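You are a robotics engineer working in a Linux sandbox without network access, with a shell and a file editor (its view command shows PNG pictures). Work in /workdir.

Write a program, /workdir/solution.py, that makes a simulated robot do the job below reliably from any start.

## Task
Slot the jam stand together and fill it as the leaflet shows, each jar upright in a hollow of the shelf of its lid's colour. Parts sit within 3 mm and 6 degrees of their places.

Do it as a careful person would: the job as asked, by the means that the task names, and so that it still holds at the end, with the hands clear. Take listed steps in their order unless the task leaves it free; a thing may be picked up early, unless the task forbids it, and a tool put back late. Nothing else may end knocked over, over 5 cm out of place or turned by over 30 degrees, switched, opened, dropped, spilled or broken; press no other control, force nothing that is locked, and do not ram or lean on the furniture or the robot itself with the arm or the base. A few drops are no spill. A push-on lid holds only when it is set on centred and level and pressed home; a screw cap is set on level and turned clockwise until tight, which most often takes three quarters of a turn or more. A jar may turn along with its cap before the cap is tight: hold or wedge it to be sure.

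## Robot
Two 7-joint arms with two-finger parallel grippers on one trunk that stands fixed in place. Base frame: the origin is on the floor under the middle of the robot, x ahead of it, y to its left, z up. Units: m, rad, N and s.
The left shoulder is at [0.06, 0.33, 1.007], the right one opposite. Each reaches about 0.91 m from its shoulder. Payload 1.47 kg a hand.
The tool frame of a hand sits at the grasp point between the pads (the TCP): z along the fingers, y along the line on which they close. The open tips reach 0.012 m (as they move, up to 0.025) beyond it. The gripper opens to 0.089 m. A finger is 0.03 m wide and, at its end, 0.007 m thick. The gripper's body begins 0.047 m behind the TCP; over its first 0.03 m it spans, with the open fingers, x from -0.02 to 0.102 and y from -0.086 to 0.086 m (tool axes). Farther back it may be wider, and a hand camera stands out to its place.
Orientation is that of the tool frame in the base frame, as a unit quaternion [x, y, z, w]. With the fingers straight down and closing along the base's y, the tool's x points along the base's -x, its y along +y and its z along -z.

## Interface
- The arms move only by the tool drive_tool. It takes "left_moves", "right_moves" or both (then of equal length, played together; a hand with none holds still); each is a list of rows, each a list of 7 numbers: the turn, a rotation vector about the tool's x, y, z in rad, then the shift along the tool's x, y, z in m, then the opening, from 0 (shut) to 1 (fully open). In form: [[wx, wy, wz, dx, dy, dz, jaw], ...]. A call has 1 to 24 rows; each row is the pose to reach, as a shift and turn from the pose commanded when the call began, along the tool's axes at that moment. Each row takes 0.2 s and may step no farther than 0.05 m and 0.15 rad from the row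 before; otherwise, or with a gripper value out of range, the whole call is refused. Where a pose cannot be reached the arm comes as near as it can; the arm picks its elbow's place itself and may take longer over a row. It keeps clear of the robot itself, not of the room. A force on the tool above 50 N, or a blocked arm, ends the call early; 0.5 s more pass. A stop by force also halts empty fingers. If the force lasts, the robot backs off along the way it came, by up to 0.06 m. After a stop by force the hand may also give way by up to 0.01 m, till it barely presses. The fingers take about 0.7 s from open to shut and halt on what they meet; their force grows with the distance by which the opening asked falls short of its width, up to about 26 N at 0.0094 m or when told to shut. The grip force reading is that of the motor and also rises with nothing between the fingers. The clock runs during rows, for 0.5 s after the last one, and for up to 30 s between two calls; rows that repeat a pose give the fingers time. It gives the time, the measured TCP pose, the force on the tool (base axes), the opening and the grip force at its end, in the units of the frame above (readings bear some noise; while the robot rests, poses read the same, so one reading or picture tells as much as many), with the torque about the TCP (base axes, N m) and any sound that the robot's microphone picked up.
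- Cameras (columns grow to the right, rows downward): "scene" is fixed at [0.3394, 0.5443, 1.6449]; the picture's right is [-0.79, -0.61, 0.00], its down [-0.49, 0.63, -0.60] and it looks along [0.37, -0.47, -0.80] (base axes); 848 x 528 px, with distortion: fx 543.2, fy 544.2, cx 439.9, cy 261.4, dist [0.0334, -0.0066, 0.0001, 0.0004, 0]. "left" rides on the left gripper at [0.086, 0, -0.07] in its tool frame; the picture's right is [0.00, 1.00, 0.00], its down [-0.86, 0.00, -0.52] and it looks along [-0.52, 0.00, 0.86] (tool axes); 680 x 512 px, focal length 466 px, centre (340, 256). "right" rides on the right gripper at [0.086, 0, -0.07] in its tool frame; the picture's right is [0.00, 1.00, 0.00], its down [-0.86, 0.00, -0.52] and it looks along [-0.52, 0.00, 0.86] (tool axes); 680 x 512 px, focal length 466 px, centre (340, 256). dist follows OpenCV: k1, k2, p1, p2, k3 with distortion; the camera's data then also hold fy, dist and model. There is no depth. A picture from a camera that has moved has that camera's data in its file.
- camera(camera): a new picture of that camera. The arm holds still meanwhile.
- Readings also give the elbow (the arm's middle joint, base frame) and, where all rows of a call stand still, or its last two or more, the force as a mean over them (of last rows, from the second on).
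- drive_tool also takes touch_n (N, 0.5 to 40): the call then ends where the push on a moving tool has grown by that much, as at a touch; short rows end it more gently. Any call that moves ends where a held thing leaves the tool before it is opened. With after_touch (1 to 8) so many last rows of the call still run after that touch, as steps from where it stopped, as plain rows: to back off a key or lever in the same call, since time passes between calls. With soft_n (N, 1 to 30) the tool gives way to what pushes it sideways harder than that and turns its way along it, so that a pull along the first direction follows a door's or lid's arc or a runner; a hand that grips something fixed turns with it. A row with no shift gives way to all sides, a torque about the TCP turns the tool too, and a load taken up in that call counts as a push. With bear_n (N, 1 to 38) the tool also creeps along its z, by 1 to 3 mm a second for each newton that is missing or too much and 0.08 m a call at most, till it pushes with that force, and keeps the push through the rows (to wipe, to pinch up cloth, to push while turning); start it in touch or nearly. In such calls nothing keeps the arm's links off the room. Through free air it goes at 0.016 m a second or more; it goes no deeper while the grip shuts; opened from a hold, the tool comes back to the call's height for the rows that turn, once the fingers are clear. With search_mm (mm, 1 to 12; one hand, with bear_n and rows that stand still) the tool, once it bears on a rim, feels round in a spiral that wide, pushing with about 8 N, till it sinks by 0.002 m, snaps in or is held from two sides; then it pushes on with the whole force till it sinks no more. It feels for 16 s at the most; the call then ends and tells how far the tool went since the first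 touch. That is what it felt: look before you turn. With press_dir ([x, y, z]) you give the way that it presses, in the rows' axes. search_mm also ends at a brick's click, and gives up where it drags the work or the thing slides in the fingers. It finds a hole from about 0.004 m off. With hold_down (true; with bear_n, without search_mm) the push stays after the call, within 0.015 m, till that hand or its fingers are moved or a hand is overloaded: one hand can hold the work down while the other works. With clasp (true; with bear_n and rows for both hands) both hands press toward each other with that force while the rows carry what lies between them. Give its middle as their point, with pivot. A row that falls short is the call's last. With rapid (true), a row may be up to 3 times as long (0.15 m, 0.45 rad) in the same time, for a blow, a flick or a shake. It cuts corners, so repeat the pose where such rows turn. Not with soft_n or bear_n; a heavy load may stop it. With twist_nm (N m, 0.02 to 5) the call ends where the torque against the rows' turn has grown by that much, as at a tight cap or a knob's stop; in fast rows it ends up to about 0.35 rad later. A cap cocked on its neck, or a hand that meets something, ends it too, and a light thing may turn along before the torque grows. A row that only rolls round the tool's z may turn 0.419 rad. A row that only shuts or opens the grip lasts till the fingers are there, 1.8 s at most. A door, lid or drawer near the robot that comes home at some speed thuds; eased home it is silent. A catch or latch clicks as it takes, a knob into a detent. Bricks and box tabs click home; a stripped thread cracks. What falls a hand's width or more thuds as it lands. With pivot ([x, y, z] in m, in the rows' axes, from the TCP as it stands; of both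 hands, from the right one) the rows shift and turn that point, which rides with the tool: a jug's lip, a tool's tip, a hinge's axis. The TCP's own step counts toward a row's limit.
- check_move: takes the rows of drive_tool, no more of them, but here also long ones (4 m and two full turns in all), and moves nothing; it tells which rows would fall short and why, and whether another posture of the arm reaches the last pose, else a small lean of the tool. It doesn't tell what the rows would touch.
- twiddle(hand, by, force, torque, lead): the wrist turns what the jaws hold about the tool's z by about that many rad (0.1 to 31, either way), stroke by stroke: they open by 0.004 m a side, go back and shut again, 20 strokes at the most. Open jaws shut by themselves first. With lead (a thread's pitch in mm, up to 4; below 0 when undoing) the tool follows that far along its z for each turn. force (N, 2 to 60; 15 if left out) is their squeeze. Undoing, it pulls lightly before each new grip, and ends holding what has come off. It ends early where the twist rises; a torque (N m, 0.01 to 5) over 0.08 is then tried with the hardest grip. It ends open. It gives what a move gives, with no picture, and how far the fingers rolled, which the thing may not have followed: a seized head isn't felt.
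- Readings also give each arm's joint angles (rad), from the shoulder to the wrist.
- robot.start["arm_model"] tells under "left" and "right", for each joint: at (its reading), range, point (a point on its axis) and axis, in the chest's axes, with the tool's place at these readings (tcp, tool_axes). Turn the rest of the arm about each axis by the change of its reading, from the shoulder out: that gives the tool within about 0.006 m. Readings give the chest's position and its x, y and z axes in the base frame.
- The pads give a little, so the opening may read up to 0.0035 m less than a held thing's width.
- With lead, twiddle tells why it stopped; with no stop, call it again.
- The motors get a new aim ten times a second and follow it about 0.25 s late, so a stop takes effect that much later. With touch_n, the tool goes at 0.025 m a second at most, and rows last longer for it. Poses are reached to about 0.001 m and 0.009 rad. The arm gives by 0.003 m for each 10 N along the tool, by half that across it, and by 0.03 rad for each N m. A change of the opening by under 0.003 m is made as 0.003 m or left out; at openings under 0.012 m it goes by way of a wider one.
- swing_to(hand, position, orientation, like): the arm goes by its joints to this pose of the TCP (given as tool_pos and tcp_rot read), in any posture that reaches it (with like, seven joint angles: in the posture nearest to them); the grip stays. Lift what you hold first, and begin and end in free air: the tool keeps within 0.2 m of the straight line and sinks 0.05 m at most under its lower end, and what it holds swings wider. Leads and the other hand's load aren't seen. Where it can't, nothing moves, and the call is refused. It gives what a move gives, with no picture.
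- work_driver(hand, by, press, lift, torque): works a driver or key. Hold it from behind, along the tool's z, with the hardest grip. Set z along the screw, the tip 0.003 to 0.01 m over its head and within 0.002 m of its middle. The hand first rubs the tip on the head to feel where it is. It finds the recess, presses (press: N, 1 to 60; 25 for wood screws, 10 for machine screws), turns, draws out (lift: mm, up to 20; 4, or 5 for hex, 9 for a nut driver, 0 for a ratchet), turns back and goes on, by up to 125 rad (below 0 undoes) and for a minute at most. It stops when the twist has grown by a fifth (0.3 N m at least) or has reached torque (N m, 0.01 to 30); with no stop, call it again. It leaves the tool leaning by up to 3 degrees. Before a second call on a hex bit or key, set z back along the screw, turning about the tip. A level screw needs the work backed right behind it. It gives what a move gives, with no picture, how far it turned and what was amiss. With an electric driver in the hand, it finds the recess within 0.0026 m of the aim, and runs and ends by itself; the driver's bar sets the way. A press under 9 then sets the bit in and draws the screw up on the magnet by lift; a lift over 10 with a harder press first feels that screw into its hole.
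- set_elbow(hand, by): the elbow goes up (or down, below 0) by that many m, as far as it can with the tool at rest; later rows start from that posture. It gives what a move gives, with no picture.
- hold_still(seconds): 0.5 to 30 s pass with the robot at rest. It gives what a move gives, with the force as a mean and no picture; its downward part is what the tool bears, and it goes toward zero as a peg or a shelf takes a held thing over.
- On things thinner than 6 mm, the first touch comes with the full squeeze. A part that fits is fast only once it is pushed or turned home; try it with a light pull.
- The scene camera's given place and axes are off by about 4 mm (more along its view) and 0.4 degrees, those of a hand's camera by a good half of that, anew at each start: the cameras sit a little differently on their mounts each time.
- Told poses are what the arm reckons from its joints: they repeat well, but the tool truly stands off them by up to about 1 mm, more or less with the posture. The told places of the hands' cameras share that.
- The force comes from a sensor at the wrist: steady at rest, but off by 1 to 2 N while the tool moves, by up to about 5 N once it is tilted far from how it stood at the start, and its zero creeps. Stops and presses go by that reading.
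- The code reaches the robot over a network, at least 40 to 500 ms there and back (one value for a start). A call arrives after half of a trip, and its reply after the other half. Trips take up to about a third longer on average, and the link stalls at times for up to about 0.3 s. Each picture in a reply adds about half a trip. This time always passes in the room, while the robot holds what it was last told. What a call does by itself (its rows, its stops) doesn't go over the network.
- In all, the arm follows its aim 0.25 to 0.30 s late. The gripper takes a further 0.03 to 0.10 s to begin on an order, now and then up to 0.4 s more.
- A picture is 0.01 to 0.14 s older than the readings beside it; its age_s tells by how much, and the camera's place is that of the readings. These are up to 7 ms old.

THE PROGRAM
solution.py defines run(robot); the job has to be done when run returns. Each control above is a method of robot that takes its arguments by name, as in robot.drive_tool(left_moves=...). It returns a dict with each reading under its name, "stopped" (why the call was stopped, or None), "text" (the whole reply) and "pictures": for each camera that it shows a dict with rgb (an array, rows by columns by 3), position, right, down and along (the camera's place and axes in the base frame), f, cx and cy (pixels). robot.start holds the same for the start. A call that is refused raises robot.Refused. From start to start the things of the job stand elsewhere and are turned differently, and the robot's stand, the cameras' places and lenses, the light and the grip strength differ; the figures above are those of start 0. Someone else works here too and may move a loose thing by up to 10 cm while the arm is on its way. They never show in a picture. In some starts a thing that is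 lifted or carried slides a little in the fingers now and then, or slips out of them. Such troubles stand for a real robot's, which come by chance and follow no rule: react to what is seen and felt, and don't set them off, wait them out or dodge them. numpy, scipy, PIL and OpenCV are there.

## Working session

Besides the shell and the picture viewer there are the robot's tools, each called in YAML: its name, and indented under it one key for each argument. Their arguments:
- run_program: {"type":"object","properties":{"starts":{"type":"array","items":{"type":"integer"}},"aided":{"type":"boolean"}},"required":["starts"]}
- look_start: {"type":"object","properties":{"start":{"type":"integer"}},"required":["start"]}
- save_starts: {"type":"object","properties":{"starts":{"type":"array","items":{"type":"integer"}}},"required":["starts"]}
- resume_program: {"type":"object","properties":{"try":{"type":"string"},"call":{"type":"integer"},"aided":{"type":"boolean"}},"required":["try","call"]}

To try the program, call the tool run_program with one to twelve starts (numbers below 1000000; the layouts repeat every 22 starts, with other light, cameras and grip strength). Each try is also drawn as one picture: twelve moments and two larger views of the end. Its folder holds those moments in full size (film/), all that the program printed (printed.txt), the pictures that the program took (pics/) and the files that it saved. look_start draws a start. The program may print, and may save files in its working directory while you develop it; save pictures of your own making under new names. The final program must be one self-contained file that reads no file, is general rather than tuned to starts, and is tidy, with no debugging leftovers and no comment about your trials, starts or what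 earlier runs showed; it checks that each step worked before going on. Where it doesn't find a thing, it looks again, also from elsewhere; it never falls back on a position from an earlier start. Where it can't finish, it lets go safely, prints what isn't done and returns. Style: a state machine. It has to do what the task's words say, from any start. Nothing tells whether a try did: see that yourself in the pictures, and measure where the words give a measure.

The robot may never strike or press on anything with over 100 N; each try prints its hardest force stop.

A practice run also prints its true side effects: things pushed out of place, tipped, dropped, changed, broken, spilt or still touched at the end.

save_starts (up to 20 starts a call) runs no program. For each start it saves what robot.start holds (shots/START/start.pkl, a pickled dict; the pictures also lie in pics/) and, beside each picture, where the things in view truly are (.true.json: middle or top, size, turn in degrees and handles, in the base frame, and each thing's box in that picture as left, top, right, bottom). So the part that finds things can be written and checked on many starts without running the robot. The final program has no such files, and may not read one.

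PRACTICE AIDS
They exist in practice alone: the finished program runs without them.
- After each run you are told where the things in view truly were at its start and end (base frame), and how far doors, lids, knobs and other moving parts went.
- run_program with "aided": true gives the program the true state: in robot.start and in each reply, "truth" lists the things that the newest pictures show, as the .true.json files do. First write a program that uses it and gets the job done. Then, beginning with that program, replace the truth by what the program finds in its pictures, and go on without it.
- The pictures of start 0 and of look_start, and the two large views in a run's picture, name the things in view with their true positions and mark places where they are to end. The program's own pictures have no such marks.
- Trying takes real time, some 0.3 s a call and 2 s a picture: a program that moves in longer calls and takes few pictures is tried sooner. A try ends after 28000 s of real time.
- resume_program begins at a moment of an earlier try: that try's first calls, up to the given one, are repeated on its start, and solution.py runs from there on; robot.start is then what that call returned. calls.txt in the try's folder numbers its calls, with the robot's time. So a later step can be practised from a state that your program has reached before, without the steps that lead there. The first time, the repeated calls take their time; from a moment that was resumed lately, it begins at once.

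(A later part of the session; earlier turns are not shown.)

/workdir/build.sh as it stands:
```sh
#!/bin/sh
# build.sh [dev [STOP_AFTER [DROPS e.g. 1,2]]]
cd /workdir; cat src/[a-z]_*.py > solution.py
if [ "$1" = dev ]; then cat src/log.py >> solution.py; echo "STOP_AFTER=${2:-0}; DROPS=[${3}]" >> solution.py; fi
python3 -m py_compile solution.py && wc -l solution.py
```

```bash
cd /workdir && sed -n 1,330p src/g_job.py
```

```text
# ---------------------------------------------------------------- choosing the next transfer

@dataclass
class Transfer:
    """One part's way to a seat or, without one, to a berth or to the other hand's `onward` transfer."""
    cost: float
    part: Part
    seat: Seat
    arm: Arm
    grasp: Grasp
    start: np.ndarray
    end: np.ndarray
    onward: "Transfer" = None
    in_hand: np.ndarray = None
    setbacks: int = 0

    def needs_gauging(self):
        return self.part.shape is SIDE and self.setbacks > 0

    def about_tool(self, twists):
        """Twists in the tool's axes, as expected errors of the part's pose."""
        return adjoint(moved(self.arm.pose, -self.part.pose[:3, 3])) @ twists


class Planner:
    def __init__(self, world, arms):
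        self.world, self.arms = world, arms
        self.failures = Counter()

    def holds(self, part, T):
        """(effort, way round) for each arm and grasp that can hold the part where it lies at T."""
        obstacles = self.world.solids(part)
        ways = {(arm, grasp): easiest(arm.kinematics, part.shape, T, grasp, obstacles)
                for arm in self.arms for grasp in GRASPS[part.shape]}
        return {key: way for key, way in ways.items() if way[0] < np.inf}

    def link(self, part, seat, picks, places):
        """The easiest transfer by a hold that is common to both ends, or None."""
        return cheapest(Transfer(self.price(key, picks) + places[key][0], part, seat, *key, start, places[key][1])
                        for key, (_, start) in picks.items() if key in places)

    def price(self, key, holds):
        return key[1].cost + 0.4 * self.failures[key] ** 3 + holds[key][0]

    def stopovers(self, part, places):
        """The holds at each free berth, with the cost of going on from there added to their efforts."""
        for berth in self.world.free_berths(part):
            holds = self.holds(part, berth)
            rest = self.link(part, None, holds, places)
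            if rest:
                yield {key: (effort + rest.cost + 0.5, T) for key, (effort, T) in holds.items()}

    def pass_on(self, part, picks, ends):
        """The easiest transfer in which one hand passes the part to the other for one of the ends, or None."""
        place = np.clip(self.world.foot.pose[:2, 3], (0.45, -0.12), (0.55, 0.12))
        gives = [Transfer(self.price(key, picks), part, None, *key, picks[key][1], None) for key in picks]
        takes = [Transfer(self.price(key, holds), part, seat, *key, None, holds[key][1])
                 for seat, holds in ends for key in holds]
        pairs = [(give, take) for give in gives for take in takes if give.arm is not take.arm
                 and not (give.grasp.in_hollow or take.grasp.in_hollow)]

        def meetings():
            for give, take in sorted(pairs, key=lambda pair: pair[0].cost + pair[1].cost)[:1500]:
                for way in ways_round(np.eye(4), min(SYMMETRY[part.shape], 4)):
                    if leave_room((give.grasp, take.grasp), way):
                        strain, T = meeting((give.arm.kinematics, take.arm.kinematics),
                                            (give.grasp.tool, way @ take.grasp.tool), place)
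                        if T is not None:
                            yield replace(give, cost=give.cost + take.cost + strain + 1.5, end=T,
                                          onward=replace(take, start=T @ way))

        return cheapest(itertools.islice(meetings(), 12))

    def way_to(self, seat, part, picks, places):
        """The first leg of a part's easiest way: straight, by way of a berth, or through the other hand."""
        ends = [(seat, places), *((None, holds) for holds in self.stopovers(part, places))]
        best = cheapest(self.link(part, end, picks, holds) for end, holds in ends)
        return best if best and best.cost < 4 else cheapest([best, self.pass_on(part, picks, ends)])

    def transfer_of(self, parts, seats):
        """The easiest transfer of one of the parts toward the hardest of the seats, or None."""
        picks = {part: self.holds(part, part.pose) for part in parts}
        options = []
        for seat in seats if parts else ():
            places = self.holds(parts[0], self.world.goal(seat))
            best = cheapest(self.link(part, seat, picks[part], places) for part in parts)
            if not best or best.cost > 2:
                best = cheapest(self.way_to(seat, part, picks[part], places) for part in parts)
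            options.append(best)
        return max(filter(None, options), key=lambda transfer: transfer.cost, default=None)

    def next_transfer(self):
        """A transfer for the leaflet's next step; a fallen part goes before the others."""
        seats, parts = self.world.next_step()
        strays = [part for part in parts if apart(part.pose, resting(part.shape, part.pose)) > 8 * MM]
        return self.transfer_of(strays, seats) or self.transfer_of([p for p in parts if p not in strays], seats)


def cheapest(transfers):
    return min(filter(None, transfers), key=lambda transfer: transfer.cost, default=None)


# ---------------------------------------------------------------- the job

class State(Enum):
    SURVEY = auto()
    SEEK = auto()
    PLAN = auto()
    APPROACH = auto()
    GRASP = auto()
    HAND_OVER = auto()
    CARRY = auto()
    GAUGE = auto()
    SEAT = auto()
    RELEASE = auto()
    CHECK = auto()
    INSPECT = auto()
    PRESS = auto()
    RECOVER = auto()
    FINISH = auto()
    END = auto()


STATIONS = [("right", [(0.50, -0.42), (0.70, -0.15)]), ("left", [(0.50, 0.30), (0.72, 0.15)]),
            ("left", [(0.66, 0.42), (0.40, 0.10)]), ("right", [(0.40, -0.20), (0.62, -0.55)])]
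VANTAGES = sorted(itertools.product(*2 * [np.arange(-5, 6) * 0.04], (0, 0.04, 0.08)),
                  key=lambda offset: np.linalg.norm(offset) + offset[2])
SIDE_VIEWS = np.array([(-0.03, -0.18, 0.31), (-0.17, 0, 0.31), (-0.03, 0.18, 0.31)])
CROSS_VIEWS = [(*xy, z) for radius, z in ((0.27, 0.18), (0.33, 0.25)) for xy in polygon(0, 0, radius, 24)]
TIPS_CLEAR = {SIDE: 0.06, SHELF: 0.022, JAR: 0.042}
HELD_DOUBT = {SIDE: spread(0.1, 0.1, 0.3, 0.2), SHELF: spread(0.6, 0.6, 0.7, 0.7), JAR: spread(0.25, 0.25, 0.5, 0.4)}
PASSED_DOUBT = spread(1, 1, 2, 2)
SLIDING = np.diag([1.5 * DEG, 6 * DEG, 0.3 * DEG, 4 * MM, 0.3 * MM, 4 * MM])
BETWEEN_PADS = np.diag([0.02 * DEG, 6 * DEG, 0.02 * DEG, 4 * MM, 0.02 * MM, 4 * MM])
PROBES = np.vstack([[0, 0], [0, 0], polygon(0, 0, 1.0, 4), polygon(0, 0, 1.8, 6)]) * MM
HOME_PUSHES = {SIDE: [(8, 0.8 * MM), (14, 2.5 * MM)], SHELF: [(8, 0.8 * MM), (13, 1.4 * MM)], JAR: [(6, 2.2 * MM)]}
MOST_SETBACKS = 10
MOST_PUSHES = 3
LONGEST_NUDGE = 4 * MM
NUDGE_FORCE = 10
PRESS_FORCE = 20


class Job:
    """The state machine: each state is a method that returns the next one, or raises a Setback."""

    def __init__(self, robot):
        self.arms = {hand: Arm(robot, hand) for hand in ("left", "right")}
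        self.arm = self.arms["right"]
        self.world = World()
        self.planner = Planner(self.world, self.arms.values())
        self.transfer = None
        self.places = []
        self.inspected = False
        self.setbacks, self.pushed = Counter(), Counter()

    def run(self):
        state = State.SURVEY
        while state is not State.END:
            try:
                state = getattr(self, state.name.lower())()
            except Setback as trouble:
                print(f"{state.name}: {trouble}")
                state = State.RECOVER if self.may_try_again() else State.FINISH

    def may_try_again(self, weight=1):
        progress = len(self.world.stand())
        self.setbacks[progress] += weight
        return self.setbacks[progress] < MOST_SETBACKS

    # -- moving about and looking

    def other(self, arm):
        return next(other for other in self.arms.values() if other is not arm)

    def body(self, arm):
        """The hand with its load, in the tool's frame, and all that they must keep clear of."""
        load = [part for part in self.world.parts if part.held and arm is self.transfer.arm]
        boxes = [part.shape.boxes.at(self.transfer.in_hand) for part in load]
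        return Boxes.join([gripper_boxes(max(arm.opening, arm.width)), *boxes]), self.world.solids(*load)

    def travel(self, arm, goal):
        """Take a hand and its load to a pose, once the other arm, unless it has a load, is out of the way."""
        other = self.other(arm)
        if other.grip is None:
            if goal is not arm.rest and other.distance(other.rest) > 0.03:
                self.travel(other, other.rest)
            self.arm = arm
        high = max(arm.aim[2, 3], goal[2, 3]) > SWING_HEIGHT + 0.02
        if arm.grip is None and (high or arm.twisted() and arm.distance(goal) > 0.12):
            arm.swing_over(goal)
        room = 0.015 if arm.grip is None else 0.022
        try:
            arm.drive(route(arm.kinematics, arm.aim, goal, *self.body(arm), room))
        except FellShort:
            arm.turn_over(goal)
            arm.drive(route(arm.kinematics, arm.aim, goal, *self.body(arm), room))

    def look_down(self, arm, target, offsets, headings=(0.0,)):
        views = []
        for offset, heading in itertools.product(offsets, headings):
            tool = viewpoint(arm.kinematics, np.array(target), offset, heading, self.world.backdrop())
            if tool is not None:
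                arm.opening = FULL_OPENING
                with contextlib.suppress(FellShort):
                    self.travel(arm, tool)
                views.append(arm.look())
        return views

    def look_round(self, target):
        """Close pictures of a place from three sides, by the nearer arm."""
        arm = min(self.arms.values(), key=lambda arm: np.linalg.norm(target - arm.kinematics.shoulder))
        return self.look_down(arm, target, SIDE_VIEWS @ self.world.outward().T)

    def look_at(self, arm, near, *groups):
        """A picture from the pose nearest to `near` that lets each group of parts be measured in all directions."""
        body, obstacles = self.body(arm)
        obstacles = Boxes.join([obstacles, self.world.backdrop()])
        near = arm.kinematics.within_reach(near)
        best, firmest = near, 0
        for tool in (moved(near, offset) for offset in VANTAGES):
            if arm.kinematics.best(tool) and body.at(tool).clearance(obstacles) > 0.015:
                self.follow(tool)
                firm = min(self.world.firmness(arm.outlook(tool), group) for group in groups)
                if firm > firmest + 3:
                    best, firmest = tool, firm
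                if firmest > 20:
                    break
        self.travel(arm, best)
        arm.settle()
        self.follow(arm.pose)
        return arm.look()

    def look_across(self, holder, part, marks):
        """A picture by the free hand, from its own side, that shows both the held part and the marks well."""
        arm, world = self.other(holder), self.world
        screens, middle = holder.boxes(), apply(part.pose, part.shape.edges.point.mean(0))
        keep_out = Boxes.join([world.backdrop(), world.solids(), screens]).grown(0.04)
        tools = [viewpoint(arm.kinematics, middle, offset, 0.0, keep_out)
                 for offset in CROSS_VIEWS if offset[1] * np.sign(arm.kinematics.shoulder[1]) > 0.1]
        tools = [tool for tool in tools if tool is not None]
        require(tools, f"the other hand finds no place to see the {part} from")
        arm.opening = FULL_OPENING
        with contextlib.suppress(FellShort):
            self.travel(arm, max(tools, key=lambda tool: min(
                world.firmness(arm.outlook(tool).screened(screens), group) for group in ([part], marks))))
        return arm.look().screened(screens)

    def follow(self, tool):
        if self.transfer and self.transfer.part.held:
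            self.transfer.part.pose = tool @ self.transfer.in_hand

    def calibrate_camera(self, arm, views):
        """Correct a camera's mount by its pictures of the flat parts."""
        marks = [part for part in self.world.parts if part.shape in (FOOT, SHELF)]
        for part in marks:
            part.pose = resting(part.shape, part.pose)
        for _ in range(2):
            fits = [(view, part, refit([view], part.shape, part.pose, spread(1, 5, 10, 10), self.world.solids(part)))
                    for view in views for part in marks]
            sightings = [(view, part, seen) for view, part, seen in fits if seen.support > 0.76 and seen.count > 120]
            if len({view for view, _, _ in sightings}) < 3:
                return
            arm.mount, arm.calibrated = calibrate(sightings), True
            for view, part, seen in sightings:
                part.pose = resting(part.shape, view.told @ arm.mount @ inverse(view.camera) @ seen.pose)
            for view in views:
                view.mount = arm.mount

    def start_seeking(self):
        """List the places to search: where a part was lost or its like lie, then farther and farther off."""
        world = self.world
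        leads = sorted(world.lost[::-1] + world.parts, key=lambda part: not world.lacks(part.shape))
        first, *known = (part.pose[:2, 3] for part in leads)
        self.places = []
        for place in [first, *sorted(known, key=lambda xy: np.linalg.norm(xy - first)), *polygon(*first, 0.25, 6)]:
            place = np.append(np.clip(place, *WORK_AREA + [[0.1], [-0.1]]), TABLE_Z + 0.03)
            if all(np.linalg.norm(place - other) > 0.14 for other in self.places):
                self.places.append(place)
        return State.SEEK

    # -- finding the parts

    def survey(self):
        """Look over the table with each hand's camera, calibrate it, and find the parts."""
        world = self.world
        for hand, places in STATIONS:
            arm = self.arms[hand]
            if arm.calibrated:
                continue
            views = [view for place in places for view in self.look_down(arm, (*place, TABLE_Z), [0.53 * UP])]
            for view in views:
                world.discover_resting([view], WORK_AREA, (FOOT, SHELF), spread(0.3, 2, 4, 5))
            marks = [part.pose[:3, 3] for part in world.parts if part.shape in (FOOT, SHELF)]
            if marks:
                nearest = min(marks, key=lambda mark: np.linalg.norm(mark - arm.kinematics.shoulder))
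                views += self.look_down(arm, nearest, [0.33 * UP], (-1.3, 0.0, 1.3))
                self.calibrate_camera(arm, views)
            if arm.calibrated:
                world.discover_resting(views, WORK_AREA)
        require(all(arm.calibrated for arm in self.arms.values()), "too little is seen to calibrate the cameras")
        return self.start_seeking() if world.missing() else State.PLAN

    def seek(self):
        """Look closely at one place for the parts that are missing, however they lie."""
        world, place = self.world, self.places.pop(0)
        views = self.look_round(place)
        if views:
            self.take_stock(views, place)
        return State.SEEK if world.missing() and self.places else State.PLAN

    def take_stock(self, views, place):
        """What is lost is sought first, as it may hide others; then whatever else turns out to be gone."""
        world, area = self.world, around(place, 0.2)
        world.register(views)
        world.discover_anyhow(views, area)
        lost = world.missing()
        world.review(views, place)
        if world.missing() != lost:
            world.discover_anyhow(views, area)
        world.fill_seats()

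    def plan(self):
        world = self.world
        self.transfer = None
        if not world.foot:
            return State.FINISH
        world.berths = world.berths or [copy.copy(part) for part in world.parts]
```

```bash
cd /workdir && sed -n 331,610p src/g_job.py
```

```text
        if not self.inspected and (world.complete() or self.faults()):
            return State.INSPECT
        if world.complete():
            return State.FINISH
        self.transfer = self.planner.next_transfer()
        if self.transfer:
            return State.APPROACH if self.transfer.seat or self.may_try_again() else State.FINISH
        for part in world.next_step()[1]:
            world.forget(part)
        return self.start_seeking() if self.may_try_again(4) else State.FINISH

    # -- taking a part

    def grasp_pose(self, off=0.0):
        move = self.transfer
        move.part.pose = nearest_way(move.part.shape, move.part.pose, move.start)
        tool = move.part.pose @ move.grasp.tool
        return moved(tool, off * way_out(tool))

    def approach(self):
        """Measure the part from above it, and once more with the fingers just over it."""
        arm, part = self.transfer.arm, self.transfer.part
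        arm.opening = self.transfer.grasp.opening
        view = self.look_at(arm, self.grasp_pose(0.11), [part])
        require(self.world.sees(view, part, spread(0.1, 1, 3, 0.4)), f"the {part} is not where it was")
        require(colour_of([view], part.shape, part.pose) in (part.colour, None), f"this is no {part}")
        self.travel(arm, arm.kinematics.within_reach(self.grasp_pose(TIPS_CLEAR[part.shape])))
        require(self.world.sees(arm.look(), part, spread(0.05, 0.1, 0.5, 0.2)), f"the {part} is not where it was")
        return State.GRASP

    def grasp(self):
        move = self.transfer
        arm, part, grasp = move.arm, move.part, move.grasp
        tool = self.grasp_pose()
        advance = (tip_reach(grasp.width) - tip_reach(grasp.opening)) * -tool[2, 2]
        arm.drive([self.grasp_pose(0.02), self.grasp_pose(-advance - 3 * MM) if grasp.in_hollow else tool], touch_n=3)
        require(arm.pose[2, 3] - tool[2, 3] < 2 * MM, f"the fingers met something above the {part}")
        if grasp.in_hollow:
            arm.shift((advance + 0.8 * MM) * UP)
        require(arm.close_on(grasp), f"the fingers did not close on the {part}")
        self.world.sees(arm.look(), part, spread(0.05, 0.2, 0.7, 0.2))
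        move.start, move.in_hand, part.held = part.pose, inverse(arm.pose) @ part.pose, True
        arm.shift(0.02 * UP, pace=0.005)
        return State.HAND_OVER if move.onward else State.CARRY

    def hand_over(self):
        """Turn a fallen part the right way up by passing it to the other hand."""
        give, take = self.transfer, self.transfer.onward
        part, idle = give.part, take
        give.arm.rise(SWING_HEIGHT - give.arm.aim[2, 3])
        require(give.arm.holding(), "the part left the fingers")
        try:
            take.arm.set_opening(take.grasp.opening)
            give.arm.turn_over(give.end @ inverse(give.in_hand))
            take.arm.turn_over(backed(take.start @ take.grasp.tool, STAND_BACK))
            part.pose = nearest_way(part.shape, give.arm.pose @ give.in_hand, take.start)
            for back in (0.07, 0.0):
                view = take.arm.look().screened(give.arm.boxes())
                require(give.arm.holding() and self.world.sees(view, part, PASSED_DOUBT, starts=30),
                        f"the {part} is not seen in the fingers")
                take.arm.drive([backed(part.pose @ take.grasp.tool, back)], touch_n=5)
            require(take.arm.distance(part.pose @ take.grasp.tool) < 4 * MM and take.arm.close_on(take.grasp),
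                    f"the other hand got no hold of the {part}")
            take.start, take.in_hand = take.end, inverse(take.arm.pose) @ part.pose
            self.transfer, self.arm, idle = take, take.arm, give
        finally:
            idle.arm.set_opening(idle.grasp.opening)
            idle.arm.drive([backed(idle.arm.aim, STAND_BACK)], pace=0.015)
            idle.arm.turn_over(idle.arm.rest)
            self.arm.turn_over(self.transfer.start @ self.transfer.grasp.tool)
        return State.CARRY

    # -- putting it in

    def slid_fits(self, view, freedom, drops=(0, 3, 6, 10, 15, 20, 25, 30)):
        """Fits of the held part, beginning so many millimetres down from where it sat in the fingers."""
        part = self.transfer.part
        cover = self.world.cover(part)
        return (refit([view], part.shape, moved(part.pose, -drop * MM * UP), freedom, cover,
                      reaches=(14, 8, 5, 3, 2, 2)) for drop in drops)

    def check_load(self, view):
        """Measure how the part sits in the fingers; a side shows too little of itself to tell where it has slid to."""
        move = self.transfer
        arm, part = move.arm, move.part
        self.follow(arm.pose)
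        if move.needs_gauging():
            return
        seen = refit([view], part.shape, part.pose, HELD_DOUBT[part.shape], self.world.cover(part))
        seen = bettered(seen, self.slid_fits(view, 2.2 * HELD_DOUBT[part.shape], [0]))
        seen = bettered(seen, self.slid_fits(view, move.about_tool(SLIDING)))
        require(seen.support > 0.55, f"the {part} is not seen in the fingers")
        require(part.shape is not SIDE or apart(part.pose, seen.pose) < 2.5 * MM, f"the {part} has slid in the fingers")
        part.pose, move.in_hand = seen.pose, inverse(arm.pose) @ seen.pose

    def seat_pose(self, off=0.0):
        """The tool's pose with the part home, or above that; there a shelf keeps off the step behind it."""
        move = self.transfer
        shift = off * UP
        if move.seat:
            move.end = nearest_way(move.part.shape, self.world.goal(move.seat), move.end)
            if off and move.part.shape is SHELF:
                shift -= 5 * MM * self.world.foot.pose[:3, 1]
        return moved(move.end @ inverse(move.in_hand), shift)

    def carry(self):
        """Bring the part over its place, and measure both there with the same camera."""
        move, world = self.transfer, self.world
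        view = self.look_at(move.arm, self.seat_pose(0.06), world.stand() if move.seat else [move.part])
        self.check_load(view)
        if move.seat:
            require(world.locate_stand([view]), "the stand is not where it was")
            for bearer in world.bearers(move.seat):
                world.sees(view, bearer.part, spread(0.05, 0.1, 0.4, 0.2))
        return State.GAUGE if move.needs_gauging() else State.SEAT

    def gauge(self):
        """Measure the held side against its surroundings with the other hand's camera, which sees its face."""
        move, world = self.transfer, self.world
        part = move.part
        marks = world.stand() if move.seat else [mark for mark in world.parts if mark is not part]
        view = self.look_across(move.arm, part, marks)
        require(world.align(view, marks, POSTURE_DOUBT), "the other hand's camera does not find its bearings")
        freedom = move.about_tool(BETWEEN_PADS)
        fits = self.slid_fits(view, freedom)
        seen = bettered(next(fits), fits)
        require(seen.support > 0.55, f"the {part} is not seen in the fingers")
        part.pose = fit([view, move.arm.look()], part.shape, seen.pose, freedom, world.cover(part), (5, 3, 2, 2)).pose
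        move.in_hand = inverse(move.arm.pose) @ part.pose
        return State.SEAT

    def seat(self):
        """Lower the part lightly till it goes in, feeling round where it meets the rim, then push it home."""
        move = self.transfer
        arm, depth = move.arm, DEPTH[move.part.shape]

        def lower(pushes):
            """Push with each force in turn where the part is higher than the slack; returns the height left."""
            for force, slack in pushes:
                if arm.pose[2, 3] - home[2, 3] > slack:
                    arm.bear_down(home, force)
            return arm.pose[2, 3] - home[2, 3]

        self.travel(arm, self.seat_pose(depth + 12 * MM))
        for probe in PROBES:
            arm.drive([self.seat_pose(depth + 4 * MM)], touch_n=3)
            self.check_load(arm.look())
            home = moved(self.seat_pose(), (*probe, 0))
            arm.drive([moved(home, (depth + 3 * MM) * UP)], pace=3 * MM)
            entered = lower([(3, depth - 3 * MM), (5, depth - 3 * MM)]) <= depth - 3 * MM
            if entered and lower(HOME_PUSHES[move.part.shape]) < 0.6 * depth:
                return State.RELEASE
            arm.drive([moved(home, (depth + 4 * MM) * UP)])
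            require(not entered, f"the {move.part} sticks")
        raise Setback(f"the {move.part} does not go in")

    def release(self):
        move = self.transfer
        arm, part = move.arm, move.part
        part.pose, part.held, self.inspected = move.end, False, False
        arm.set_opening(move.grasp.opening)
        arm.shift(0.02 * way_out(arm.aim), pace=0.007)
        arm.rise(0.09)
        return State.CHECK

    def check(self):
        move, world = self.transfer, self.world
        view = self.look_at(move.arm, move.arm.aim, [move.part], world.stand() if move.seat else [move.part])
        require(not move.seat or world.locate_stand([view]), "the stand is not where it was")
        require(world.sees(view, move.part, spread(0.5, 0.5, 1, 1)), f"the {move.part} is not where it was put")
        world.fill_seats()
        require(not move.seat or move.seat.part, f"the {move.part} does not sit in its place")
        self.planner.failures.clear()
        if move.part.shape is not JAR or world.complete():
            self.pushed.clear()
        return State.INSPECT if move.seat and move.seat.shape is SHELF else State.PLAN

    # -- truing up

    def faults(self):
        return [fault for fault in self.world.faults() if self.pushed[fault[1:]] < MOST_PUSHES]

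    def inspect(self):
        """Measure the stand and each part in it from three sides."""
        world = self.world
        middle = apply(world.foot.pose, 0.06 * UP)
        lost = world.missing()
        self.take_stock(self.look_round(middle), middle)
        if world.missing() - lost:
            return self.start_seeking() if self.may_try_again() else State.FINISH
        self.inspected = True
        return State.PRESS if self.faults() else State.PLAN

    def press(self):
        """Push the spot that is farthest off toward its place with the shut fingers."""
        world = self.world
        distance, seat, push = max(self.faults(), key=lambda fault: fault[0])
        self.pushed[seat, push] += 1
        obstacles = world.solids(seat.part) if seat.shape is SHELF else world.solids()
        ways = [(effort(arm.kinematics, seat.part.pose @ tool, 0.0, obstacles) + skew(tool), arm, tool)
                for arm in self.arms.values() for tool in push.tools]
        cost, arm, tool = min(ways, key=lambda way: way[0])
        if cost == np.inf:
            return State.PRESS if self.faults() else State.PLAN
        arm.opening = 0.0
        view = self.look_at(arm, moved(seat.part.pose @ tool, 0.08 * UP), world.stand())
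        require(world.locate_stand([view]), "the stand is not where it was")
        ready, way = seat.part.pose @ tool, seat.part.pose[:3, :3] @ push.way
        self.travel(arm, moved(ready, 0.025 * UP))
        arm.drive([ready], touch_n=3)
        require(arm.pose[2, 3] - ready[2, 3] < 2 * MM, f"the fingers met something above the {seat.part}")
        if push.way[2]:
            arm.shift(-15 * MM * UP, pace=3 * MM, touch_n=3)
            arm.bear_down(moved(arm.aim, -distance * UP), PRESS_FORCE)
        else:
            arm.push((PUSH_GAP + min(distance, LONGEST_NUDGE)) * way, NUDGE_FORCE)
        arm.drive([ready], pace=5 * MM)
        arm.rise(0.08)
        return State.INSPECT

    # -- setbacks and the end

    def withdraw(self):
        """Set down whatever the hand still has, and lift it clear."""
        arm = self.arm
        arm.set_opening(arm.opening)
        if arm.width > arm.opening + 4 * MM:
            arm.shift((TABLE_Z - arm.aim[2, 3]) * UP, touch_n=3)
            arm.set_opening(min(arm.width + 12 * MM, FULL_OPENING))
        for part in self.world.parts:
            part.held = False
        arm.rise(min(0.08, SWING_HEIGHT - arm.aim[2, 3]))

    def recover(self):
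        """With the part still in hand, try once more and then take it back; else go and look for it."""
        move, arm = self.transfer, self.arm
        self.inspected = False
        if move:
            move.setbacks += 1
            self.planner.failures[move.arm, move.grasp] += 1
            self.follow(move.arm.pose)
            if arm.holding() and move.setbacks < 6:
                if move.setbacks > 3:
                    move.seat, move.onward, move.end = None, None, move.start
                return State.HAND_OVER if move.onward else State.CARRY
        self.withdraw()
        self.transfer = None
        if move:
            self.world.forget(move.part)
            return self.start_seeking()
        if not all(arm.calibrated for arm in self.arms.values()):
            return State.SURVEY
        return State.SEEK if self.places and self.world.missing() else State.PLAN

    def finish(self):
        try:
            self.withdraw()
            for arm in self.arms.values():
                if arm.distance(arm.rest) > 0.03:
                    self.travel(arm, arm.rest)
        except Setback as trouble:
            print(f"Not done: the hands could not be parked, as {trouble}.")
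        empty = [str(Part(seat.shape, seat.colour, None)) for seat in self.world.seats if seat.part is None]
        askew = {str(seat.part) for distance, seat, _ in self.world.faults() if distance > 3 * MM}
        if empty:
            print("Not done: still to be put in:", ", ".join(empty))
        if askew:
            print("Not done: more than 3 mm off:", ", ".join(askew))
        if not empty and not askew:
            print("The stand is built and filled.")
        return State.END


def run(robot):
    Job(robot).run()
```

```bash
cd /workdir && ./build.sh && mkdir -p old/src_046 && cp src/*.py old/src_046/ && awk 'length>120' solution.py | wc -l && (python3 -m pyflakes solution.py 2>/dev/null || echo "no pyflakes"); grep -nE "truth|open\(|pickle|RESUME|STOP_AFTER|DROPS" solution.py; md5sum solution.py; df -h /workdir | tail -1
```

```text
2095 solution.py
0
no pyflakes
a320d4c01ca5ce641ad222d95d1c69f5  solution.py
/dev/vda        252G   13G   70G  15% /
```

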